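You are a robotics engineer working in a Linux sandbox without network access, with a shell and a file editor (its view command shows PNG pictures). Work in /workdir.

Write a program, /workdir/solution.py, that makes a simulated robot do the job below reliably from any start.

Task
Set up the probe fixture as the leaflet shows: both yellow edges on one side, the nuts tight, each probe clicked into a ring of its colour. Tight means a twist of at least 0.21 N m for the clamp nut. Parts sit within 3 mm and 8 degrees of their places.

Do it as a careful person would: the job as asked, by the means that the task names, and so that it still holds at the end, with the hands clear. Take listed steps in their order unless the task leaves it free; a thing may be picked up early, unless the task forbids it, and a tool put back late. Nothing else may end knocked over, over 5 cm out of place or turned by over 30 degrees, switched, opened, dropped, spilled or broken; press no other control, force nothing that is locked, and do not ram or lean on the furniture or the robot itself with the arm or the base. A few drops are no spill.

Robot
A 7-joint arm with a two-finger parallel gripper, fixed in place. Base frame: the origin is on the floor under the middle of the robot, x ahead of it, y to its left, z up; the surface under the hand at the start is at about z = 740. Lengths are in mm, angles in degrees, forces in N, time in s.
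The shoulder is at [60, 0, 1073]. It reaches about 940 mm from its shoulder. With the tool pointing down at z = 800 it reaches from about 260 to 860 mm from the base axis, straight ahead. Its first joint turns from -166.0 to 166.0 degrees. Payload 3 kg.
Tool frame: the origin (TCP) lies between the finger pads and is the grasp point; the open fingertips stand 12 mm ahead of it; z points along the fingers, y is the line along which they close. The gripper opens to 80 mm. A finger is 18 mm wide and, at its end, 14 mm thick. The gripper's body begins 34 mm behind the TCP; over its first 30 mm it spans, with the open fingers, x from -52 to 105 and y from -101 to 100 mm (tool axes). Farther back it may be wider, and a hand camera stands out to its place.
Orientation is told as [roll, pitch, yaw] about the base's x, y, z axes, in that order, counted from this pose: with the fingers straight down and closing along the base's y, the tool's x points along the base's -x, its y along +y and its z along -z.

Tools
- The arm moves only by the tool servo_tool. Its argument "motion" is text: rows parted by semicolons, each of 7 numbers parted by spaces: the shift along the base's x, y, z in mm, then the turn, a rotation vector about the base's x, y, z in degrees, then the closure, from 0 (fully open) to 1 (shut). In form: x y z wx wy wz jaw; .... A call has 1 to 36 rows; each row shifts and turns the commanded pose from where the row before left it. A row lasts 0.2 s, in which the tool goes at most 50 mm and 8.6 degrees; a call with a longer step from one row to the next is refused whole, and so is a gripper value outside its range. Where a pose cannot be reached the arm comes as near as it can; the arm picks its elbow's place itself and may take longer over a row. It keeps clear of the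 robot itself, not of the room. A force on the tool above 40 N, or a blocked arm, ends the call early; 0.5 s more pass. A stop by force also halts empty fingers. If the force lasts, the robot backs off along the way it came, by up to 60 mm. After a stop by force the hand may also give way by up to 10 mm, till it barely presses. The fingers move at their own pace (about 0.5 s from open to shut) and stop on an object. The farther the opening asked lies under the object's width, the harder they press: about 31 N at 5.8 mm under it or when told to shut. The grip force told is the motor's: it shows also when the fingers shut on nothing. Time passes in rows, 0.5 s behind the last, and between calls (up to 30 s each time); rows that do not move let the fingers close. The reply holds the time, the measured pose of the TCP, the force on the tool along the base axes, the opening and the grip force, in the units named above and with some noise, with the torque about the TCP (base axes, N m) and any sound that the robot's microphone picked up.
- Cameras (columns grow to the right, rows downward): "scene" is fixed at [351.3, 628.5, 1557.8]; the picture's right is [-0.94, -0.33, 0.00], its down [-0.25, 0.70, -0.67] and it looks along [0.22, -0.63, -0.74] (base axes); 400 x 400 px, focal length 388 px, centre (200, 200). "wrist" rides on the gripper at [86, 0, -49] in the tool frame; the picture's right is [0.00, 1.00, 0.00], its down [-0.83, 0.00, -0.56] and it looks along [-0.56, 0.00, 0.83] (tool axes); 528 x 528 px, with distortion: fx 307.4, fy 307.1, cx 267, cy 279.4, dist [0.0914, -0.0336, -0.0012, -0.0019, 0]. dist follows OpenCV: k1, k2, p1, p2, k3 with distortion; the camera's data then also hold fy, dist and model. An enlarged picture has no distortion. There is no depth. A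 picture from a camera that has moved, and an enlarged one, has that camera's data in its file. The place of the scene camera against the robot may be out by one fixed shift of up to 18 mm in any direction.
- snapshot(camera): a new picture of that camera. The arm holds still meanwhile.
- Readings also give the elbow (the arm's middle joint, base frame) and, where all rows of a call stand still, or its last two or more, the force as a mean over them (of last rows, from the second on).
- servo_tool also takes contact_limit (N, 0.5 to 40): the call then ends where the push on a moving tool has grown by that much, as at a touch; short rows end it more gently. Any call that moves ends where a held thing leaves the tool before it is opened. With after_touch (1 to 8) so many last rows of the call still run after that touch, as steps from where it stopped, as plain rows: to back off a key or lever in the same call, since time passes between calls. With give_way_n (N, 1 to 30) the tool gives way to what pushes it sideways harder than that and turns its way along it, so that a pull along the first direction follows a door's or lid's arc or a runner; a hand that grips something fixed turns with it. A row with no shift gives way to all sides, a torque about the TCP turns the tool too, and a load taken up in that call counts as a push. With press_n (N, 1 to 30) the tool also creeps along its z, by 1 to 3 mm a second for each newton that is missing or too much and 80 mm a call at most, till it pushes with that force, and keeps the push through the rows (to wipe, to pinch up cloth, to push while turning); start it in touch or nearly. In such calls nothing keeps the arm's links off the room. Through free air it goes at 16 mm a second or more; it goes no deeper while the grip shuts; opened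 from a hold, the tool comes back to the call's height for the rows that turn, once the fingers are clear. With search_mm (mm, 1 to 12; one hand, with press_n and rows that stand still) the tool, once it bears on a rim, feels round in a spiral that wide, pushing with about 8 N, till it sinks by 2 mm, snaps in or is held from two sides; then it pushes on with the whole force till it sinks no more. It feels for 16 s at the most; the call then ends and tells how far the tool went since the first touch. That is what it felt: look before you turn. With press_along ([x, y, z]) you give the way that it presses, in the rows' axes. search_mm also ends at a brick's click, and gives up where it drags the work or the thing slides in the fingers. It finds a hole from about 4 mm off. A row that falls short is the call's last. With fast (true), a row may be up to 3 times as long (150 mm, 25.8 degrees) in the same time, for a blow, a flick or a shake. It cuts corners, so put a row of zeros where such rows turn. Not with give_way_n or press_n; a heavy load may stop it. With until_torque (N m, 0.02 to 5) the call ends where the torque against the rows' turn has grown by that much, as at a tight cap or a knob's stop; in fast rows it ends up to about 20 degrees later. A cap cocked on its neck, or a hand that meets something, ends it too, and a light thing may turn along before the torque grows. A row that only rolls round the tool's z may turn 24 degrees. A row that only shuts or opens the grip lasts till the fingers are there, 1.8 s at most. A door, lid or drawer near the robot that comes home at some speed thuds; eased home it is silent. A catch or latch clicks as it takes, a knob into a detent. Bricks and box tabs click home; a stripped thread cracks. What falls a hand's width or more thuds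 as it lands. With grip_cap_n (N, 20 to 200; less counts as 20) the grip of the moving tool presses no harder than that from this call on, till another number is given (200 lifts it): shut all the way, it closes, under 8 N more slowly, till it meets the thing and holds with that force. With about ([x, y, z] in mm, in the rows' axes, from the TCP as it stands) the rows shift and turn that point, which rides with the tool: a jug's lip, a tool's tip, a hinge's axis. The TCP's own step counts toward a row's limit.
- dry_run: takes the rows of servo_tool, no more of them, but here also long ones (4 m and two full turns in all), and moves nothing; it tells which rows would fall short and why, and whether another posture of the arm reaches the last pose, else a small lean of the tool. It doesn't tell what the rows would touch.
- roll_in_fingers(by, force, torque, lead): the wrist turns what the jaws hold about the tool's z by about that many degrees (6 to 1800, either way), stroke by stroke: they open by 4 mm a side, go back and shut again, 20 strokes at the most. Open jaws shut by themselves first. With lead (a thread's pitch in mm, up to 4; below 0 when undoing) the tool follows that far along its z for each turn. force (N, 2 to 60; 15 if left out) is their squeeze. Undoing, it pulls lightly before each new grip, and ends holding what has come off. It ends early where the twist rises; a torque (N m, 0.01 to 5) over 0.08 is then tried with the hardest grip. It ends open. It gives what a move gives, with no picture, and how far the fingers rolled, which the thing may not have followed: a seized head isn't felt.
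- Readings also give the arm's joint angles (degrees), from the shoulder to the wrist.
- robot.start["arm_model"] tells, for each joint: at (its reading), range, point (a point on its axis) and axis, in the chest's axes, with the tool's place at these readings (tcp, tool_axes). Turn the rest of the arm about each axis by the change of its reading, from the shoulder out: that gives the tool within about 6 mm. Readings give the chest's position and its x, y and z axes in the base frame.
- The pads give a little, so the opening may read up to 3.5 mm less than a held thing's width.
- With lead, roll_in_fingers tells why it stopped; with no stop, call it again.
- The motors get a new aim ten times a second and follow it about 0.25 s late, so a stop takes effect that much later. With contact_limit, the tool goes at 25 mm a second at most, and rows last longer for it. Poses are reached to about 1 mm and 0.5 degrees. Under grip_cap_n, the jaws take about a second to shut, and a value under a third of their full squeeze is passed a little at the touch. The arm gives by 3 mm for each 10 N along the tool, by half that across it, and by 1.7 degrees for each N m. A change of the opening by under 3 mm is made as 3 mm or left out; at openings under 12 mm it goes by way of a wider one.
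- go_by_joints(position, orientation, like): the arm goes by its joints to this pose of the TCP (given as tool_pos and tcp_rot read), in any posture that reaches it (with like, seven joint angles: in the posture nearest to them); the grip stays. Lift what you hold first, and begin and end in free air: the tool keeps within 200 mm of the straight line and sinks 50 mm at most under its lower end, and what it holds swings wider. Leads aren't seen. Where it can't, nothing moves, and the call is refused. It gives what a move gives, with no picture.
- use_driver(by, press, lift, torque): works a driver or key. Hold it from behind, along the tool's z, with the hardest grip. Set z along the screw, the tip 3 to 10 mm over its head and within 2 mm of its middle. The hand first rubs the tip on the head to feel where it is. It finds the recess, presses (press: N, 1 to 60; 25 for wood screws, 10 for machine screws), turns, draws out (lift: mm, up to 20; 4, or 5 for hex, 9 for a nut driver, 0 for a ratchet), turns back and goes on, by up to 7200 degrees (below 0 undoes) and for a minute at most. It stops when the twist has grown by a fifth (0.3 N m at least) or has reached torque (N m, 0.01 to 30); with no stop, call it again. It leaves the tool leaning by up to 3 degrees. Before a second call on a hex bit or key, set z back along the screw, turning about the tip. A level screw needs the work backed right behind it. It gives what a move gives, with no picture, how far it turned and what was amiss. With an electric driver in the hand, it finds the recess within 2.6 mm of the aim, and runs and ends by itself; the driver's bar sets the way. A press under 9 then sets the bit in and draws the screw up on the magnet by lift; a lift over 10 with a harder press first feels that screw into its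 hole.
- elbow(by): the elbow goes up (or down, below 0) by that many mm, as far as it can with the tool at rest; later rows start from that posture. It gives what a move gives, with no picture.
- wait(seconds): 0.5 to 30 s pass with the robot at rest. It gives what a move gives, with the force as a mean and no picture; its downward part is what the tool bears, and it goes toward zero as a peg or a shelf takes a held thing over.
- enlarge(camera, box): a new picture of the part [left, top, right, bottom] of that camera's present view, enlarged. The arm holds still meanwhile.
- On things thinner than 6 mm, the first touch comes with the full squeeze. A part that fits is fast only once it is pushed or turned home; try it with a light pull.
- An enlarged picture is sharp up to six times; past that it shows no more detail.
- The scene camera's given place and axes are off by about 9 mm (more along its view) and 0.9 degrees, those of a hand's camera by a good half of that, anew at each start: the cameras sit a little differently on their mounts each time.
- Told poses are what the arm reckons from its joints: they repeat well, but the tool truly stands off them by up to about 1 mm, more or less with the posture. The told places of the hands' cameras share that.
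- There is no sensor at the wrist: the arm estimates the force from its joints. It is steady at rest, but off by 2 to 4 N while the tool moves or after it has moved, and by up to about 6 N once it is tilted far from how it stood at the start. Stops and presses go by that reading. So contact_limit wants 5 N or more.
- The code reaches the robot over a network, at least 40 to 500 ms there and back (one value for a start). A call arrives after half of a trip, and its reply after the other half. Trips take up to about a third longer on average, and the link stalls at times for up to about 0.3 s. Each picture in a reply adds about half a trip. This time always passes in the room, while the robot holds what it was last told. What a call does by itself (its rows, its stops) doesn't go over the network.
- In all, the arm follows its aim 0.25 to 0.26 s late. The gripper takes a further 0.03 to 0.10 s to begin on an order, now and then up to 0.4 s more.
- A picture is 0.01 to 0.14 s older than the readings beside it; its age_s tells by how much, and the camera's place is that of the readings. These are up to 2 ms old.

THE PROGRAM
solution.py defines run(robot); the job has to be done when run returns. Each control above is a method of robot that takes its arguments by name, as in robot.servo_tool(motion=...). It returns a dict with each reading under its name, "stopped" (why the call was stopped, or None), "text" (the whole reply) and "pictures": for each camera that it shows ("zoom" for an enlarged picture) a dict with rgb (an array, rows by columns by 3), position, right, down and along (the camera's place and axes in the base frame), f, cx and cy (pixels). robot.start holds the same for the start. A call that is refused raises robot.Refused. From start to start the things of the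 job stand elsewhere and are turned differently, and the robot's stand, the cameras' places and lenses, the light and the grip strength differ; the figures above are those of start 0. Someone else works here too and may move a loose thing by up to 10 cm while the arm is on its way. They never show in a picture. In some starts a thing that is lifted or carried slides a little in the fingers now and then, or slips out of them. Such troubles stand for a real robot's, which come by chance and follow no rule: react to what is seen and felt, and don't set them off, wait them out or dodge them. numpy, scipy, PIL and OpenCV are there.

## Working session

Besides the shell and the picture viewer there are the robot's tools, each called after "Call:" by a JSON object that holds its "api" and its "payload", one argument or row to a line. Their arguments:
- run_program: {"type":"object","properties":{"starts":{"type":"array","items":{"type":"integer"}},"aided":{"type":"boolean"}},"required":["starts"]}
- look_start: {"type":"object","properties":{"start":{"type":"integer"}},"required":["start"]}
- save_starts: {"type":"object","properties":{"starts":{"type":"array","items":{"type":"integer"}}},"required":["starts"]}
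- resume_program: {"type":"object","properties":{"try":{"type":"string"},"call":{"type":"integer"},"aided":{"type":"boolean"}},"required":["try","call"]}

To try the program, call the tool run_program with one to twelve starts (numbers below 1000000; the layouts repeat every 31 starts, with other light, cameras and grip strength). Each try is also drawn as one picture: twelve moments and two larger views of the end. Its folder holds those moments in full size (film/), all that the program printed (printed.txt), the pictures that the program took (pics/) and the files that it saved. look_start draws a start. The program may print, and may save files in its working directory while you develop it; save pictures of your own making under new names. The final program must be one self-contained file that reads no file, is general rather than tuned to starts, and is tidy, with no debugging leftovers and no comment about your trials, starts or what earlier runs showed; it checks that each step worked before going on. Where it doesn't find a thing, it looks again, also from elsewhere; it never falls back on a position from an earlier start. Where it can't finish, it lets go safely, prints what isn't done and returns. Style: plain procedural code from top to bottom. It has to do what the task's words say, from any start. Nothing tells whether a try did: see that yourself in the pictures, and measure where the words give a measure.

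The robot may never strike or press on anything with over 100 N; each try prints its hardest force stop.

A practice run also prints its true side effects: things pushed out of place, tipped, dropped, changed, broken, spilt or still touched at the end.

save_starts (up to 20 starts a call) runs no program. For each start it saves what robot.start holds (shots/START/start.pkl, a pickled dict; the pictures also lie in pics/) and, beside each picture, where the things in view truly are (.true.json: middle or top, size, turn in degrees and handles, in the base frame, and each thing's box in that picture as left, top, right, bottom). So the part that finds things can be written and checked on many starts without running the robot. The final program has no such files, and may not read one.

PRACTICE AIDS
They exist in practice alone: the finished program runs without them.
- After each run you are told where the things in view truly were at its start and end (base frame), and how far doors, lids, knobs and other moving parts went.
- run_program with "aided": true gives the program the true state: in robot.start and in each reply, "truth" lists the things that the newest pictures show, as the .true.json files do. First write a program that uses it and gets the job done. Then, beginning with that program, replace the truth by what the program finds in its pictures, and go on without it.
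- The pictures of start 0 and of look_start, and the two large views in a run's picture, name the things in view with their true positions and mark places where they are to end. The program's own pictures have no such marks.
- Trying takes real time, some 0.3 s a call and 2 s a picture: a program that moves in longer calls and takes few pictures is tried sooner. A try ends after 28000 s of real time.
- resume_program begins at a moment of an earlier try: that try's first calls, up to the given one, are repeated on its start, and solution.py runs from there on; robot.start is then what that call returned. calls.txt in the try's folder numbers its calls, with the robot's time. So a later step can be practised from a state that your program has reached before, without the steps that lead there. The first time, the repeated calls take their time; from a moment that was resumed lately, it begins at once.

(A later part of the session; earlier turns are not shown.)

Call:
{"api": "run_program", "payload": {
  "starts": [0,1,4,21,25,12,7,29],
  "aided": true
}}

```text
start 0: the program ran to its end; ended at 1678 s after 700 calls; force stops 0; side effects: none; picture: runs/024_start0/film.png
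truly, at the start (base frame, mm): nest jaw middle [602.0, 363.0, 758.0], turned -69.0 degrees; spacer tube middle [794.0, 156.0, 775.0], turned 150.0 degrees; nest jaw middle [476.0, 248.0, 750.0], turned 28.0 degrees; spacer tube middle [512.0, 393.0, 775.0], turned 112.0 degrees; master unit middle [631.0, 218.0, 777.0], turned 1.0 degrees; probe plate middle [767.0, 297.0, 765.0], turned -87.0 degrees; clamp nut middle [731.0, -201.0, 753.0], turned 25.0 degrees; clamp nut middle [671.0, -239.0, 756.0], turned 159.0 degrees; brown probe middle [598.0, -314.0, 754.0], turned -33.0 degrees; black probe middle [563.0, -189.0, 746.0], turned -43.0 degrees; grey probe middle [543.0, -389.0, 754.0], turned 94.0 degrees; brown probe middle [560.0, -355.0, 754.0], turned -14.0 degrees; black probe middle [783.0, -394.0, 754.0], turned 52.0 degrees; grey probe middle [606.0, -414.0, 754.0], turned -1.0 degrees; red probe middle [665.0, -317.0, 754.0], turned -43.0 degrees; blue probe middle [565.0, -290.0, 754.0], turned 84.0 degrees
truly, at the end (base frame, mm): nest jaw middle [620.0, 23.0, 764.0], turned 90.0 degrees; spacer tube middle [620.0, -111.0, 789.0], turned 142.0 degrees; nest jaw middle [620.0, -72.0, 764.0], turned -90.0 degrees; spacer tube middle [619.0, 61.0, 789.0], turned 157.0 degrees; master unit middle [620.0, -25.0, 783.0], turned -90.0 degrees; probe plate middle [619.0, -25.0, 829.0], turned -90.0 degrees; clamp nut middle [620.0, -111.0, 842.0], turned -136.0 degrees; clamp nut middle [619.0, 61.0, 842.0], turned 139.0 degrees; brown probe middle [599.0, -314.0, 754.0], turned -33.0 degrees; black probe middle [619.0, -58.0, 837.0], turned -164.0 degrees; grey probe middle [637.0, -58.0, 837.0], turned -44.0 degrees; brown probe middle [601.0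, 8.0, 837.0], turned -140.0 degrees; black probe middle [619.0, 8.0, 837.0], turned -175.0 degrees; grey probe middle [637.0, 8.0, 837.0], turned -14.0 degrees; red probe middle [665.0, -317.0, 754.0], turned -43.0 degrees; blue probe middle [565.0, -289.0, 754.0], turned 84.0 degrees
Not done: brown probe, blue probe, red probe; the hand cannot get at the probe.

start 1: the program ran to its end; ended at 643 s after 321 calls; force stops 0; side effects: none; picture: runs/024_start1/film.png
truly, at the start (base frame, mm): nest jaw middle [607.0, 303.0, 758.0], turned 147.0 degrees; spacer tube middle [696.0, 345.0, 783.0], turned 2.0 degrees; nest jaw middle [510.0, 224.0, 756.0], turned -62.0 degrees; spacer tube middle [514.0, 411.0, 748.0], turned -127.0 degrees; master unit middle [618.0, 102.0, 775.0], turned -94.0 degrees; probe plate middle [755.0, 235.0, 765.0], turned -90.0 degrees; clamp nut middle [793.0, -403.0, 756.0], turned 146.0 degrees; clamp nut middle [736.0, -295.0, 756.0], turned -11.0 degrees; brown probe middle [541.0, -411.0, 754.0], turned 77.0 degrees; black probe middle [606.0, -331.0, 754.0], turned -65.0 degrees; grey probe middle [643.0, -433.0, 754.0], turned 62.0 degrees; brown probe middle [598.0, -434.0, 754.0], turned -4.0 degrees; black probe middle [769.0, -482.0, 754.0], turned 57.0 degrees; grey probe middle [545.0, -338.0, 754.0], turned 12.0 degrees; red probe middle [576.0, -337.0, 754.0], turned -159.0 degrees; blue probe middle [661.0, -487.0, 754.0], turned -55.0 degrees
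truly, at the end (base frame, mm): nest jaw middle [620.0, -123.0, 764.0], turned -90.0 degrees; spacer tube middle [621.0, 11.0, 789.0], turned -23.0 degrees; nest jaw middle [620.0, -27.0, 764.0], turned 90.0 degrees; spacer tube middle [518.0, 409.0, 748.0], turned -126.0 degrees; master unit middle [621.0, -74.0, 783.0], turned -90.0 degrees; probe plate middle [755.0, 235.0, 765.0], turned -90.0 degrees; clamp nut middle [793.0, -403.0, 756.0], turned 146.0 degrees; clamp nut middle [736.0, -295.0, 756.0], turned -11.0 degrees; brown probe middle [541.0, -411.0, 754.0], turned 77.0 degrees; black probe middle [606.0, -331.0, 754.0], turned -65.0 degrees; grey probe middle [643.0, -433.0, 754.0], turned 62.0 degrees; brown probe middle [598.0, -434.0, 754.0], turned -4.0 degrees; black probe middle [769.0, -482.0, 754.0], turned 57.0 degrees; grey probe middle [545.0, -338.0, 754.0], turned 12.0 degrees; red probe middle [576.0, -337.0, 754.0], turned -159.0 degrees; blue probe middle [661.0, -487.0, 754.0], turned -55.0 degrees
Not done: tubes, plate, nuts, grey probe, black probe, brown probe, grey probe, black probe, brown probe, blue probe, red probe; the hand cannot get at the tube.

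start 4: the program ran to its end; ended at 794 s after 397 calls; force stops 0; side effects: none; picture: runs/024_start4/film.png
truly, at the start (base frame, mm): nest jaw middle [110.0, 774.0, 758.0], turned -46.0 degrees; spacer tube middle [204.0, 852.0, 783.0], turned -119.0 degrees; nest jaw middle [159.0, 727.0, 758.0], turned -40.0 degrees; spacer tube middle [357.0, 721.0, 775.0], turned 46.0 degrees; master unit middle [268.0, 674.0, 777.0], turned -70.0 degrees; probe plate middle [286.0, 847.0, 765.0], turned -43.0 degrees; clamp nut middle [787.0, 400.0, 756.0], turned 74.0 degrees; clamp nut middle [674.0, 444.0, 756.0], turned -151.0 degrees; brown probe middle [660.0, 355.0, 754.0], turned 17.0 degrees; black probe middle [451.0, 375.0, 746.0], turned 121.0 degrees; grey probe middle [622.0, 310.0, 754.0], turned 86.0 degrees; brown probe middle [638.0, 210.0, 754.0], turned 13.0 degrees; black probe middle [754.0, 279.0, 754.0], turned 30.0 degrees; grey probe middle [619.0, 246.0, 754.0], turned 139.0 degrees; red probe middle [659.0, 269.0, 754.0], turned 64.0 degrees; blue probe middle [699.0, 312.0, 754.0], turned 87.0 degrees
truly, at the end (base frame, mm): nest jaw middle [454.0, 493.0, 764.0], turned -45.0 degrees; spacer tube middle [361.0, 588.0, 789.0], turned 111.0 degrees; nest jaw middle [387.0, 561.0, 764.0], turned 135.0 degrees; spacer tube middle [481.0, 466.0, 789.0], turned 112.0 degrees; master unit middle [421.0, 527.0, 783.0], turned -45.0 degrees; probe plate middle [290.0, 848.0, 765.0], turned -43.0 degrees; clamp nut middle [787.0, 400.0, 756.0], turned 74.0 degrees; clamp nut middle [674.0, 444.0, 756.0], turned -151.0 degrees; brown probe middle [660.0, 355.0, 754.0], turned 17.0 degrees; black probe middle [451.0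, 375.0, 746.0], turned 121.0 degrees; grey probe middle [622.0, 310.0, 754.0], turned 86.0 degrees; brown probe middle [638.0, 210.0, 754.0], turned 13.0 degrees; black probe middle [754.0, 279.0, 754.0], turned 30.0 degrees; grey probe middle [619.0, 246.0, 754.0], turned 139.0 degrees; red probe middle [659.0, 269.0, 754.0], turned 64.0 degrees; blue probe middle [699.0, 312.0, 754.0], turned 87.0 degrees
Not done: plate, nuts, grey probe, black probe, brown probe, grey probe, black probe, brown probe, blue probe, red probe; the hand cannot get at the plate.

start 21: the program ran to its end; ended at 1909 s after 737 calls; force stops 0; side effects: none; picture: runs/024_start21/film.png
truly, at the start (base frame, mm): nest jaw middle [496.0, 482.0, 754.0], turned -131.0 degrees; spacer tube middle [843.0, 322.0, 748.0], turned -83.0 degrees; nest jaw middle [511.0, 356.0, 757.0], turned -53.0 degrees; spacer tube middle [697.0, 437.0, 783.0], turned -64.0 degrees; master unit middle [637.0, 291.0, 777.0], turned -58.0 degrees; probe plate middle [755.0, 385.0, 765.0], turned -90.0 degrees; clamp nut middle [758.0, -222.0, 756.0], turned 1.0 degrees; clamp nut middle [745.0, -366.0, 751.0], turned 173.0 degrees; brown probe middle [675.0, -210.0, 754.0], turned 88.0 degrees; black probe middle [532.0, -67.0, 746.0], turned -93.0 degrees; grey probe middle [611.0, -235.0, 754.0], turned 4.0 degrees; brown probe middle [559.0, -328.0, 754.0], turned 70.0 degrees; black probe middle [719.0, -146.0, 754.0], turned -8.0 degrees; grey probe middle [630.0, -347.0, 754.0], turned -67.0 degrees; red probe middle [609.0, -270.0, 754.0], turned 138.0 degrees; blue probe middle [637.0, -290.0, 754.0], turned 55.0 degrees
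truly, at the end (base frame, mm): nest jaw middle [620.0, 27.0, 764.0], turned -90.0 degrees; spacer tube middle [619.0, 161.0, 789.0], turned -112.0 degrees; nest jaw middle [620.0, 123.0, 764.0], turned 90.0 degrees; spacer tube middle [620.0, -11.0, 789.0], turned 86.0 degrees; master unit middle [620.0, 75.0, 783.0], turned -89.0 degrees; probe plate middle [620.0, 74.0, 829.0], turned -89.0 degrees; clamp nut middle [619.0, 161.0, 842.0], turned 14.0 degrees; clamp nut middle [620.0, -11.0, 842.0], turned -48.0 degrees; brown probe middle [602.0, 41.0, 837.0], turned -150.0 degrees; black probe middle [619.0, 107.0, 837.0], turned 180.0 degrees; grey probe middle [637.0, 108.0, 837.0], turned 15.0 degrees; brown probe middle [601.0, 107.0, 837.0], turned -149.0 degrees; black probe middle [620.0, 42.0, 837.0], turned -135.0 degrees; grey probe middle [638.0, 42.0, 837.0], turned 90.0 degrees; red probe middle [609.0, -270.0, 754.0], turned 138.0 degrees; blue probe middle [637.0, -290.0, 754.0], turned 55.0 degrees
Not done: blue probe, red probe; the hand cannot get at the probe.

start 25: the program ran to its end; ended at 1703 s after 829 calls; force stops 0; side effects: none; picture: runs/024_start25/film.png
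truly, at the start (base frame, mm): nest jaw middle [480.0, 316.0, 750.0], turned 161.0 degrees; spacer tube middle [701.0, 335.0, 783.0], turned 27.0 degrees; nest jaw middle [589.0, 360.0, 758.0], turned -86.0 degrees; spacer tube middle [633.0, 319.0, 783.0], turned -95.0 degrees; master unit middle [664.0, 235.0, 777.0], turned 96.0 degrees; probe plate middle [763.0, 351.0, 765.0], turned -89.0 degrees; clamp nut middle [559.0, -393.0, 756.0], turned 112.0 degrees; clamp nut middle [797.0, -297.0, 756.0], turned -113.0 degrees; brown probe middle [612.0, -276.0, 754.0], turned 7.0 degrees; black probe middle [487.0, -117.0, 746.0], turned -140.0 degrees; grey probe middle [634.0, -369.0, 771.0], turned 90.0 degrees; brown probe middle [551.0, -348.0, 754.0], turned -24.0 degrees; black probe middle [606.0, -430.0, 746.0], turned -122.0 degrees; grey probe middle [636.0, -334.0, 754.0], turned -32.0 degrees; red probe middle [596.0, -342.0, 754.0], turned 65.0 degrees; blue probe middle [651.0, -280.0, 754.0], turned 5.0 degrees
truly, at the end (base frame, mm): nest jaw middle [619.0, -22.0, 764.0], turned -90.0 degrees; spacer tube middle [620.0, 111.0, 789.0], turned 102.0 degrees; nest jaw middle [619.0, 73.0, 764.0], turned 90.0 degrees; spacer tube middle [620.0, -61.0, 789.0], turned 147.0 degrees; master unit middle [619.0, 26.0, 783.0], turned 90.0 degrees; probe plate middle [620.0, 25.0, 829.0], turned -90.0 degrees; clamp nut middle [619.0, 111.0, 842.0], turned 162.0 degrees; clamp nut middle [620.0, -61.0, 842.0], turned -122.0 degrees; brown probe middle [602.0, -8.0, 837.0], turned -120.0 degrees; black probe middle [620.0, 58.0, 837.0], turned -161.0 degrees; grey probe middle [638.0, 58.0, 837.0], turned 120.0 degrees; brown probe middle [602.0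, 58.0, 837.0], turned -150.0 degrees; black probe middle [620.0, -8.0, 837.0], turned -30.0 degrees; grey probe middle [638.0, -8.0, 837.0], turned 105.0 degrees; red probe middle [606.0, 25.0, 837.0], turned 15.0 degrees; blue probe middle [634.0, 25.0, 837.0], turned 17.0 degrees

start 12: the program ran to its end; ended at 605 s after 304 calls; force stops 0; side effects: none; picture: runs/024_start12/film.png
truly, at the start (base frame, mm): nest jaw middle [57.0, 733.0, 757.0], turned -39.0 degrees; spacer tube middle [163.0, 840.0, 783.0], turned 138.0 degrees; nest jaw middle [163.0, 729.0, 758.0], turned -39.0 degrees; spacer tube middle [207.0, 836.0, 783.0], turned 32.0 degrees; master unit middle [247.0, 699.0, 777.0], turned 46.0 degrees; probe plate middle [286.0, 851.0, 765.0], turned -42.0 degrees; clamp nut middle [799.0, 284.0, 749.0], turned 142.0 degrees; clamp nut middle [659.0, 528.0, 753.0], turned -136.0 degrees; brown probe middle [662.0, 342.0, 754.0], turned -7.0 degrees; black probe middle [390.0, 272.0, 746.0], turned 159.0 degrees; grey probe middle [695.0, 272.0, 754.0], turned 108.0 degrees; brown probe middle [648.0, 218.0, 754.0], turned 145.0 degrees; black probe middle [633.0, 400.0, 754.0], turned 75.0 degrees; grey probe middle [619.0, 303.0, 754.0], turned 129.0 degrees; red probe middle [681.0, 248.0, 754.0], turned 36.0 degrees; blue probe middle [629.0, 234.0, 754.0], turned 86.0 degrees
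truly, at the end (base frame, mm): nest jaw middle [387.0, 561.0, 764.0], turned 135.0 degrees; spacer tube middle [482.0, 466.0, 789.0], turned 138.0 degrees; nest jaw middle [454.0, 493.0, 764.0], turned -45.0 degrees; spacer tube middle [360.0, 587.0, 789.0], turned -23.0 degrees; master unit middle [420.0, 527.0, 783.0], turned -45.0 degrees; probe plate middle [286.0, 851.0, 765.0], turned -42.0 degrees; clamp nut middle [799.0, 284.0, 749.0], turned 142.0 degrees; clamp nut middle [659.0, 528.0, 753.0], turned -136.0 degrees; brown probe middle [662.0, 342.0, 754.0], turned -7.0 degrees; black probe middle [390.0, 272.0, 746.0], turned 159.0 degrees; brown probe middle [648.0, 218.0, 754.0], turned 145.0 degrees; black probe middle [633.0, 400.0, 754.0], turned 75.0 degrees; grey probe middle [619.0, 303.0, 754.0], turned 129.0 degrees; red probe middle [681.0, 248.0, 754.0], turned 36.0 degrees; blue probe middle [629.0, 234.0, 754.0], turned 86.0 degrees; probe fixture leaflet middle [630.0, 758.0, 873.0], turned -45.0 degrees
Not done: plate, nuts, grey probe, black probe, brown probe, grey probe, black probe, brown probe, blue probe, red probe; the hand cannot get at the plate.

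start 7: the program ran to its end; ended at 1492 s after 570 calls; force stops 0; side effects: none; picture: runs/024_start7/film.png
truly, at the start (base frame, mm): nest jaw middle [534.0, 334.0, 758.0], turned 74.0 degrees; spacer tube middle [639.0, 451.0, 748.0], turned -4.0 degrees; nest jaw middle [504.0, 242.0, 755.0], turned 30.0 degrees; spacer tube middle [693.0, 204.0, 783.0], turned 175.0 degrees; master unit middle [615.0, 213.0, 777.0], turned -2.0 degrees; probe plate middle [755.0, 285.0, 765.0], turned -90.0 degrees; clamp nut middle [693.0, -272.0, 756.0], turned -80.0 degrees; clamp nut middle [783.0, -353.0, 756.0], turned -82.0 degrees; brown probe middle [610.0, -413.0, 754.0], turned 51.0 degrees; black probe middle [481.0, -198.0, 746.0], turned 12.0 degrees; grey probe middle [604.0, -301.0, 754.0], turned -10.0 degrees; brown probe middle [650.0, -430.0, 754.0], turned 109.0 degrees; grey probe middle [570.0, -346.0, 754.0], turned 73.0 degrees; red probe middle [541.0, -365.0, 754.0], turned 98.0 degrees; blue probe middle [607.0, -363.0, 754.0], turned -30.0 degrees; fixture base middle [620.0, -25.0, 794.0], turned -90.0 degrees
truly, at the end (base frame, mm): nest jaw middle [620.0, -73.0, 764.0], turned -90.0 degrees; spacer tube middle [620.0, -111.0, 789.0], turned -172.0 degrees; nest jaw middle [620.0, 23.0, 764.0], turned 90.0 degrees; spacer tube middle [620.0, 62.0, 789.0], turned 158.0 degrees; master unit middle [621.0, -24.0, 783.0], turned -90.0 degrees; probe plate middle [619.0, -24.0, 829.0], turned -90.0 degrees; clamp nut middle [619.0, -111.0, 842.0], turned -87.0 degrees; clamp nut middle [620.0, 61.0, 842.0], turned -166.0 degrees; brown probe middle [601.0, 9.0, 837.0], turned -120.0 degrees; black probe middle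 [481.0, -198.0, 746.0], turned 12.0 degrees; grey probe middle [637.0, 9.0, 837.0], turned 0.0 degrees; brown probe middle [650.0, -429.0, 754.0], turned 109.0 degrees; black probe middle [619.0, 9.0, 837.0], turned -98.0 degrees; grey probe middle [570.0, -346.0, 754.0], turned 73.0 degrees; red probe middle [542.0, -365.0, 754.0], turned 98.0 degrees; blue probe middle [607.0, -363.0, 754.0], turned -30.0 degrees
Not done: grey probe, black probe, brown probe, blue probe, red probe; the hand cannot get at the probe.

start 29: the program ran to its end; ended at 1972 s after 812 calls; force stops 0; side effects: none; picture: runs/024_start29/film.png
truly, at the start (base frame, mm): nest jaw middle [141.0, 766.0, 758.0], turned -50.0 degrees; spacer tube middle [252.0, 755.0, 783.0], turned 128.0 degrees; nest jaw middle [104.0, 640.0, 750.0], turned 71.0 degrees; spacer tube middle [297.0, 767.0, 783.0], turned -47.0 degrees; master unit middle [329.0, 703.0, 777.0], turned 138.0 degrees; probe plate middle [321.0, 827.0, 765.0], turned -47.0 degrees; clamp nut middle [779.0, 349.0, 756.0], turned -159.0 degrees; clamp nut middle [714.0, 463.0, 756.0], turned -24.0 degrees; brown probe middle [684.0, 339.0, 754.0], turned 133.0 degrees; black probe middle [482.0, 341.0, 754.0], turned -179.0 degrees; grey probe middle [619.0, 151.0, 746.0], turned 70.0 degrees; brown probe middle [638.0, 255.0, 754.0], turned -174.0 degrees; black probe middle [833.0, 367.0, 754.0], turned 96.0 degrees; grey probe middle [576.0, 307.0, 771.0], turned 135.0 degrees; red probe middle [728.0, 292.0, 754.0], turned 33.0 degrees; blue probe middle [683.0, 274.0, 754.0], turned -176.0 degrees
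truly, at the end (base frame, mm): nest jaw middle [387.0, 560.0, 764.0], turned 135.0 degrees; spacer tube middle [359.0, 587.0, 789.0], turned 82.0 degrees; nest jaw middle [454.0, 493.0, 764.0], turned -45.0 degrees; spacer tube middle [481.0, 465.0, 789.0], turned -76.0 degrees; master unit middle [420.0, 526.0, 783.0], turned 135.0 degrees; probe plate middle [421.0, 527.0, 829.0], turned -45.0 degrees; clamp nut middle [360.0, 587.0, 842.0], turned 29.0 degrees; clamp nut middle [481.0, 465.0, 842.0], turned -168.0 degrees; brown probe middle [385.0, 538.0, 837.0], turned -104.0 degrees; black probe middle [444.0, 503.0, 837.0], turned -75.0 degrees; grey probe middle [457.0, 516.0, 837.0], turned 2.0 degrees; brown probe middle [431.0, 491.0, 837.0], turned -75.0 degrees; black probe middle [397.0, 550.0, 837.0], turned -75.0 degrees; grey probe middle [410.0, 563.0, 837.0], turned -105.0 degrees; red probe middle [411.0, 517.0, 837.0], turned -149.0 degrees; blue probe middle [431.0, 537.0, 837.0], turned 83.0 degrees
```

```bash
cd /workdir; for s in 0 1 4 21 25 12 7 29; do echo "=== $s"; grep "TROUBLE\|heard: thud\|heard: pop\|sink False\|dry \|Trace" runs/024_start$s/log.txt | cut -c1-150 | awk '{k=$2 $3 $4 $5 $6 $7 $8 $9 $10 $11; if(k!=p) print; p=k}' | head -14; done
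```

```text
=== 0
[45] TROUBLE in pick the jaw is no longer where it was hand [-383.4  -16.    65.9] z[ 0.24  0.1  -0.97] yaw20.7 [20.2, 42.9, 18.3, 97.7, -36.0, 50.3, 
[454] TROUBLE in fetch the hand cannot get at the probe hand [295.  -17.3 181.9] z[-0.14 -0.   -0.99] yaw-179.7 [-0.4, 31.3, -35.9, 103.4, 28.9, 58.6,
[605]  sink False left 8.8 off [ 0.22 -0.2 ]
[629] TROUBLE in fetch the hand cannot get at the probe hand [296.5 -16.4 182.7] z[-0.14  0.   -0.99] yaw-179.3 [-15.0, 27.6, -19.1, 103.8, 18.9, 55.9
=== 1
[41]    servo_tool {} z 898.2 F [-0.5, 0.4, 0.5] w 0.0 heard: thud | stopped in row 8: the held thing left the tool; the commanded pose is now the mea
[41] TROUBLE in travel the arm did not get to its pose hand [-271.8  -98.2  159.5] z[ 0.26  0.31 -0.91] yaw2.6 [-9.0, 9.1, 34.7, 139.2, -52.8, 34.4, -
[156] TROUBLE in pick the fingers did not keep the tube hand [-496.3 -117.9   45.8] z[ 0.43  0.57 -0.7 ] yaw52.5 [35.7, 43.3, 20.1, 105.8, -73.5, 63.5
[250] TROUBLE in fetch the hand cannot get at the tube hand [ 69.8  57.  205.1] z[ 0.04 -0.13 -0.99] yaw-73.7 [30.4, 37.2, -50.7, 99.6, 26.4, 64.6, -4
=== 4
[63] TROUBLE in pick the jaw is no longer where it was hand [-388.6  -59.6   65.9] z[-0.01  0.38 -0.92] yaw-91.4 [103.5, 53.2, -18.5, 86.5, -4.0, 26.2
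[137] TROUBLE in pick the fingers did not keep the tube hand [-180.8   92.4   96.8] z[-0.13 -0.01 -0.99] yaw-0.1 [60.4, 58.7, 9.3, 63.1, -1.3, 56.4, -
[212] TROUBLE in fetch the hand cannot get at the tube hand [-26.7 -50.8 222.9] z[-0.05 -0.04 -1.  ] yaw42.1 [59.0, 15.8, -0.8, 114.1, 4.7, 52.1, -122
[304] TROUBLE in fetch the hand cannot get at the plate hand [-320.9  -43.6  261. ] z[ 0.    0.41 -0.91] yaw-90.1 [85.5, 27.4, -1.8, 96.7, -22.8, 39.2
[375] TROUBLE in travel the arm did not get to its pose hand [-229.4  135.4   73.7] z[-0.27  0.16 -0.95] yaw4.8 [54.5, 72.9, 27.2, 49.2, -18.6, 47.3, 
[396] TROUBLE in fetch the hand cannot get at the plate hand [-319.8  -38.8  260.3] z[ 0.    0.41 -0.91] yaw-90.3 [77.7, 28.1, 7.0, 95.7, -28.7, 40.4,
=== 21
[81]  sink False left 9.4 off [-0.2   0.79]
[207] TROUBLE in travel the arm did not get to its pose hand [-309.6  131.7  154.7] z[-0.25  0.   -0.97] yaw-0.2 [10.5, 56.4, 25.6, 64.8, -9.4, 55.3, 
[666] TROUBLE in fetch the hand cannot get at the probe hand [393.   20.2 199.4] z[ 0.07 -0.   -1.  ] yaw-176.9 [-16.0, 27.6, -13.4, 101.7, 3.4, 49.5,
=== 25
[64] TROUBLE in pick the fingers did not keep the jaw hand [-291.1 -142.4   47.9] z[-0.13 -0.36 -0.92] yaw-109.2 [43.4, 31.3, -10.3, 119.6, 31.5, 48.4
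[147] TROUBLE in pick the fingers did not keep the tube hand [-308.8   81.8  105.3] z[ 0.01 -0.   -1.  ] yaw-15.1 [27.4, 46.4, 0.2, 82.8, -0.5, 51.0, 
[490] TROUBLE in pick the probe is no longer where it was hand [364.   14.   62.6] z[-0. -0. -1.] yaw-31.9 [-41.7, 42.5, 12.2, 98.9, -12.6, 40.0, -81.
[560] TROUBLE in pick the fingers did not keep the probe hand [457.3 -12.6  24.2] z[-0.01 -0.01 -1.  ] yaw-122.4 [-13.4, 56.9, -30.5, 86.2, 35.8, 47.5
[695]    servo_tool {} z 874.1 F [1.2, -0.2, 1.6] w 0.0 heard: thud | stopped in row 18: the held thing left the tool; the commanded pose is now the m
[695] TROUBLE in travel the arm did not get to its pose hand [-117.5 -132.8  134.8] z[-0.01  0.   -1.  ] yaw30.2 [-26.5, 6.5, 43.6, 147.3, -9.2, 28.0,
[784]  sink False left 7.8 off [ 0.52 -0.07]
[806] TROUBLE in confirm the probe does not sit in its place hand [ -0.2 -27.  235.7] z[-0.01  0.13 -0.99] yaw-87.4 [16.3, 1.6, -13.6, 134.4, 1.0, 36.
=== 12
[42] TROUBLE in fetch the hand cannot get at the jaw hand [-323.9  -44.7  212.5] z[ 0.06  0.12 -0.99] yaw67.1 [55.1, 44.5, 39.2, 80.9, -37.9, 63.6, -9
[61] TROUBLE in pick the fingers did not keep the jaw hand [-394.5 -129.5   50.3] z[-0.05  0.56 -0.83] yaw96.2 [76.3, 48.5, 18.0, 95.6, -80.4, 32.7, -
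[241] TROUBLE in fetch the hand cannot get at the plate hand [-118.9  134.   234.1] z[-0.53 -0.   -0.85] yaw0.5 [35.5, 56.2, 36.3, 60.5, 2.2, 62.6, -8
[273] TROUBLE in travel the arm did not get to its pose hand [ -5.3   8.9 245.8] z[-0.01  0.06 -1.  ] yaw-78.9 [48.1, 20.3, 8.6, 105.1, -4.0, 51.1, 2.
[283] TROUBLE in fetch the hand cannot get at the plate hand [-120.4  134.2  233.9] z[-0.53 -0.   -0.84] yaw0.5 [36.0, 56.0, 35.5, 60.6, 3.2, 62.3, -8
=== 7
[341] TROUBLE in fetch the hand cannot get at the probe hand [305.9 -28.5 200. ] z[-0.05  0.04 -1.  ] yaw-34.0 [-26.5, 21.7, -6.7, 109.5, 8.1, 49.1, -
=== 29
[164]  sink False left 2.8 off [-0.71 -0.39]
[174]  sink False left 96.4 off [0.78 0.88]
[180]  sink False left 96.2 off [0.08 0.08]
[186]  sink False left 96.3 off [0.43 0.28]
[192]  sink False left 96.1 off [-0.17 -0.02]
[195]  sink False left 96.0 off [0.78 0.18]
[270] TROUBLE in confirm the plate does not sit in its place hand [ 51.6   9.6 292.1] z[-0.17 -0.03 -0.98] yaw10.3 [39.1, 18.7, 10.5, 99.8, 7.4, 63.1,
[547] TROUBLE in fetch the hand cannot get at the probe hand [-92.6 -45.9 192.8] z[-0.06  0.01 -1.  ] yaw-11.6 [3.2, 48.0, 70.5, 109.5, -50.0, 59.6, -
[730] TROUBLE in pick the probe is no longer where it was hand [  15.  -191.5   56.8] z[-0.68 -0.18 -0.71] yaw-164.7 [41.7, 24.4, 4.2, 134.6, 57.4, 51
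```

View /workdir/runs/024_start25/film.png

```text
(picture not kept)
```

```bash
cd /workdir && wc -l src/* && cat src/00_head* src/10_geom* src/20_parts*
```

```text
   11 src/00_head.py
  166 src/10_geom.py
   55 src/20_parts.py
  148 src/30_arm.py
  188 src/40_camera.py
  170 src/50_detect.py
  143 src/55_room.py
  287 src/60_look.py
  169 src/65_plan.py
  377 src/70_job.py
 1714 total
"""Sets up the probe fixture as its leaflet shows."""

from collections import Counter, namedtuple
from functools import lru_cache
from itertools import product
from types import SimpleNamespace

import cv2
import numpy as np
from scipy.spatial.transform import Rotation

# ---------------------------------------------------------------- geometry

X, Y, Z = np.eye(3)
DOWN = np.diag([-1.0, 1.0, -1.0])


def unit(v):
    v = np.asarray(v, float)
    return v / (np.linalg.norm(v, axis=-1, keepdims=True) + 1e-12)


def turn(vector):
    """Rotation matrix of a rotation vector in degrees."""
    return cv2.Rodrigues(np.radians(np.asarray(vector, float)))[0]


def turn_between(a, b):
    """Rotation vector, in degrees, that takes the axes a to the axes b."""
    return Rotation.from_matrix(b[:3, :3] @ a[:3, :3].T).as_rotvec(degrees=True)


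def angle(a, b):
    return float(np.degrees(np.arccos(np.clip(unit(a) @ unit(b), -1, 1))))


def bearing(v):
    return float(np.degrees(np.arctan2(v[1], v[0])))


def frame(place=(0, 0, 0), axes=np.eye(3)):
    T = np.eye(4)
    T[:3, :3], T[:3, 3] = axes, place
    return T


def flat_frame(x, y, z, yaw):
    return frame((x, y, z), turn(Z * yaw))


def axis_frame(place, axis):
    """A frame whose z is the given axis and whose y is level."""
    axis = unit(axis)
    side = unit(np.cross(Z, axis)) if abs(axis[2]) < 0.9999 else unit(np.cross(axis, X))
    return frame(place, np.column_stack([np.cross(side, axis), side, axis]))


def inverse(T):
    return frame(-T[:3, :3].T @ T[:3, 3], T[:3, :3].T)


def carry(T, points):
    return np.asarray(points, float) @ T[:3, :3].T + T[:3, 3]


def shifted(T, by):
    return frame(T[:3, 3] + by, T[:3, :3])


def nudged(T, step):
    """T shifted by step[:3] and turned about its own origin by step[3:]."""
    return frame(T[:3, 3] + step[:3], turn(step[3:]) @ T[:3, :3])


# ---------------------------------------------------------------- solids

Solid = namedtuple("Solid", "round colour middle half")


def block(colour, xs, ys, zs):
    span = np.sort(np.array([xs, ys, zs], float))
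    return Solid(False, colour, span.mean(1), (span[:, 1] - span[:, 0]) / 2)


def rod(colour, radius, zs, x=0.0, y=0.0):
    return Solid(True, colour, np.array([x, y, np.mean(zs)]),
                 np.array([radius, radius, abs(zs[1] - zs[0]) / 2]))


def disc(colour, radius, z, x=0.0, y=0.0):
    """A round mark, or the mouth of a hole, on a face at height z."""
    return rod(colour, radius, (z - 0.02, z + 0.02), x, y)


def distance_to(solid, points):
    """Signed distance of points from a solid."""
    q = points - solid.middle
    if solid.round:
        q = np.stack([np.hypot(q[..., 0], q[..., 1]), q[..., 2]], -1)
    q = np.abs(q) - solid.half[-q.shape[-1]:]
    return np.linalg.norm(np.maximum(q, 0), axis=-1) + np.minimum(q.max(-1), 0)


def entry(solid, eye, points, grow=0.0):
    """Where the rays from eye (0) through points (1) enter a solid; inf if they miss it."""
    o, d, half = eye - solid.middle, points - eye, solid.half + grow
    d = np.where(np.abs(d) < 1e-9, 1e-9, d)
    a, b = (-half - o) / d, (half - o) / d
    near, far = np.minimum(a, b), np.maximum(a, b)
    if solid.round:
        dd = d[:, 0] ** 2 + d[:, 1] ** 2
        mid = -(d[:, :2] @ o[:2]) / dd
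        reach = mid ** 2 - (o[:2] @ o[:2] - half[0] ** 2) / dd
        root = np.where(reach > 0, np.sqrt(np.abs(reach)), -1.0)
        near[:, 0], far[:, 0] = mid - root, mid + root
    near, far = near.max(1), far.min(1)
    return np.where((near < far) & (far > 0), near, np.inf)


def hidden(solids, eye, points, grow):
    covered = np.zeros(len(points), bool)
    for solid in solids:
        if solid.half.min() > 0.3:
            covered |= entry(solid, eye, points, grow) < 1
    return covered


def spread(half, step):
    count = max(1, int(round(2 * half / step)))
    return ((np.arange(count) + 0.5) / count * 2 - 1) * half


def solid_edges(solid, eye, step):
    """Points on a solid's edges and on its outline as seen from eye, and their directions."""
    points, ways = [], []
    half = solid.half
    ends = [(-h, h) if h > 0.3 else (0.0,) for h in half]
    if solid.round:
        a = spread(np.pi, min(step / half[0], 0.5))
        radial = np.column_stack([np.cos(a), np.sin(a), 0 * a])
        for z in ends[2]:
            points.append(radial * half[0] + Z * z)
            ways.append(np.cross(Z, radial))
        to_eye = eye - solid.middle
        away = np.hypot(to_eye[0], to_eye[1])
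        if half[2] > 0.3 and away > 1.5 * half[0]:
            for side in (-1, 1):
                a = np.arctan2(to_eye[1], to_eye[0]) + side * np.arccos(half[0] / away)
                along = spread(half[2], step)[:, None] * Z
                points.append(along + half[0] * np.array([np.cos(a), np.sin(a), 0]))
                ways.append(np.tile(Z, (len(along), 1)))
    else:
        axes = np.eye(3)
        for i in np.flatnonzero(half > 0.3):
            j, k = (i + 1) % 3, (i + 2) % 3
            along = spread(half[i], step)[:, None] * axes[i]
            for a, b in product(ends[j], ends[k]):
                points.append(along + a * axes[j] + b * axes[k])
                ways.append(np.tile(axes[i], (len(along), 1)))
    return np.vstack(points) + solid.middle, np.vstack(ways)


def visible_edges(solids, eye, step):
    """The edges of a model that an eye sees, in the model's own frame."""
    points, ways = [], []
    for solid in solids:
        if solid.colour:
            p, w = solid_edges(solid, eye, step)
            keep = np.ones(len(p), bool)
            for other in solids:
                if other is not solid and other.colour == solid.colour:
                    keep &= distance_to(other, p) > 0.1
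            points.append(p[keep])
            ways.append(w[keep])
    points, ways = np.vstack(points), np.vstack(ways)
    seen = ~hidden(solids, eye, points, -0.15) & (np.abs(np.sum(unit(points - eye) * ways, 1)) < 0.95)
    return points[seen], ways[seen]

# ---------------------------------------------------------------- the things of the job
# Each has its origin in the middle of its foot and its z upward, as it stands in the fixture.
# The base's x runs from left to right and its yellow edge is at -y.

SIDES = (-1, 1)
POST_X, POST_TOP, DOWEL_X, DOWEL_TOP, DECK = 86.0, 110.0, 54.5, 26.0, 14.0
PLATE_FOOT, PLATE_TOP, PIN_LENGTH, PROBE_LENGTH, BOARD_TOP = 84.0, 94.0, 19.0, 45.0, 8.0
RINGS = [("grey", -33, 18), ("black", -33, 0), ("brown", -33, -18),
         ("grey", 33, 18), ("black", 33, 0), ("brown", 33, -18),
         ("blue", 0, 14), ("red", 0, -14)]
SOCKETS = list(product((-84, -28, 28, 84), (-86, -24)))
BOARD = [block("board", (-119.5, 119.5), (-139.5, 139.5), (0, BOARD_TOP)),
         block("label", (-60, 60), (-135, -124), (7.98, 8.02))]

MODELS = {
    "base": [block("steel", (-104.4, 104.4), (-54, 54), (0, DECK)),
             block("yellow", (-60, 60), (-55.25, -47.9), (2.4, DECK + 0.5)),
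             block("label", (-55.1, 55.1), (42.1, 52.4), (DECK + 0.1, DECK + 0.14))]
    + [rod("post", 3.9, (DECK, POST_TOP - 2), s * POST_X) for s in SIDES]
    + [rod("dowel", 2.4, (DECK, DOWEL_TOP - 0.5), s * DOWEL_X, t * 22) for s in SIDES for t in SIDES],
    "board": BOARD,
    "nest board": BOARD
    + [block("white", (x - 5, x + 5), (60, 136), (8, 20)) for x in (-60, 60)]
    + [rod("white", 3.5, (8, 22), x, 5) for x in (-87, -31)],
    "probe board": BOARD
    + [rod("white", 8, (8, 28), x, y) for x, y in SOCKETS]
    + [disc("hole", 2.4, 28, x, y) for x, y in SOCKETS],
    "leaflet": [block("paper", (-210, 210), (0, 300), (-0.04, 0)),
                block("steel", (60.5, 191), (11, 79.5), (0, 0.04)),
                block("tan", (63, 188.5), (27.5, 63), (0.1, 0.14)),
                block(None, (-212, 212), (-3, 302), (-200, -0.2))],
    "jaw": [block("white", (-10, 10), (-37, 37), (0, 20))]
    + [block("white", (10, 23.7), (s * 28.7, s * 36.9), (0.7, 19.2)) for s in SIDES]
    + [disc("hole", 3.5, z, 0, s * 22) for s in SIDES for z in (0, 20)],
    "unit": [block("black", (-43.3, 43.3), (-27.1, 27.1), (0, 36.8)),
             block("grey", (-43.1, 43.1), (-27.5, 27.5), (36.8, 57.4)),
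             block("yellow", (-32, 32), (-27.7, -27.6), (40, 55))]
    + [disc("brass", 4.6, 59, x, y) for _, x, y in RINGS],
    "tube": [rod("grey", 9, (0, 70)), disc("hole", 4.5, 0), disc("hole", 4.5, 70)],
    "plate": [block("tan", (-100, 100), (-28, 28), (0, 10))]
    + [disc("hole", 4.45, 10, s * POST_X) for s in SIDES]
    + [disc(colour, 8.35, 10, x, y) for colour, x, y in RINGS]
    + [disc("core", 3.85, 10.01, x, y) for _, x, y in RINGS],
    "nut": [rod("brass", 14, (6, 17)), rod("brass", 8.4, (0, 6)),
            disc("hole", 4.3, 0), disc("hole", 4.3, 17)],
    "probe": [rod("body", 6, (PIN_LENGTH, 42.2)), disc("body", 6, 42.2), rod("body", 5, (42.2, PROBE_LENGTH)),
              disc("brass", 2.5, PROBE_LENGTH), rod("brass", 2, (2.3, PIN_LENGTH)), rod("brass", 0.9, (0.2, 2.3))],
    "pads": [block("pad", xs, np.multiply(s, ys), zs) for s in SIDES for xs, ys, zs in (
        ((9, 9), (49.4, 49.4), (-4, 10)), ((9, 9), (42, 47.5), (12, 12)), ((-9, -9), (41, 46), (-5.5, -5.5)),
        ((-7, 7), (48, 48), (-5.5, -5.5)), ((-9, -9), (40, 40), (-5, 0)))],
}
MIDDLES = {"jaw": (3, 0, 10), "unit": (0, 0, 29), "tube": (0, 0, 35), "plate": (0, 0, 5),
           "nut": (0, 0, 10), "probe": (0, 0, 29)}
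ROUND = ("tube", "nut", "probe")
```

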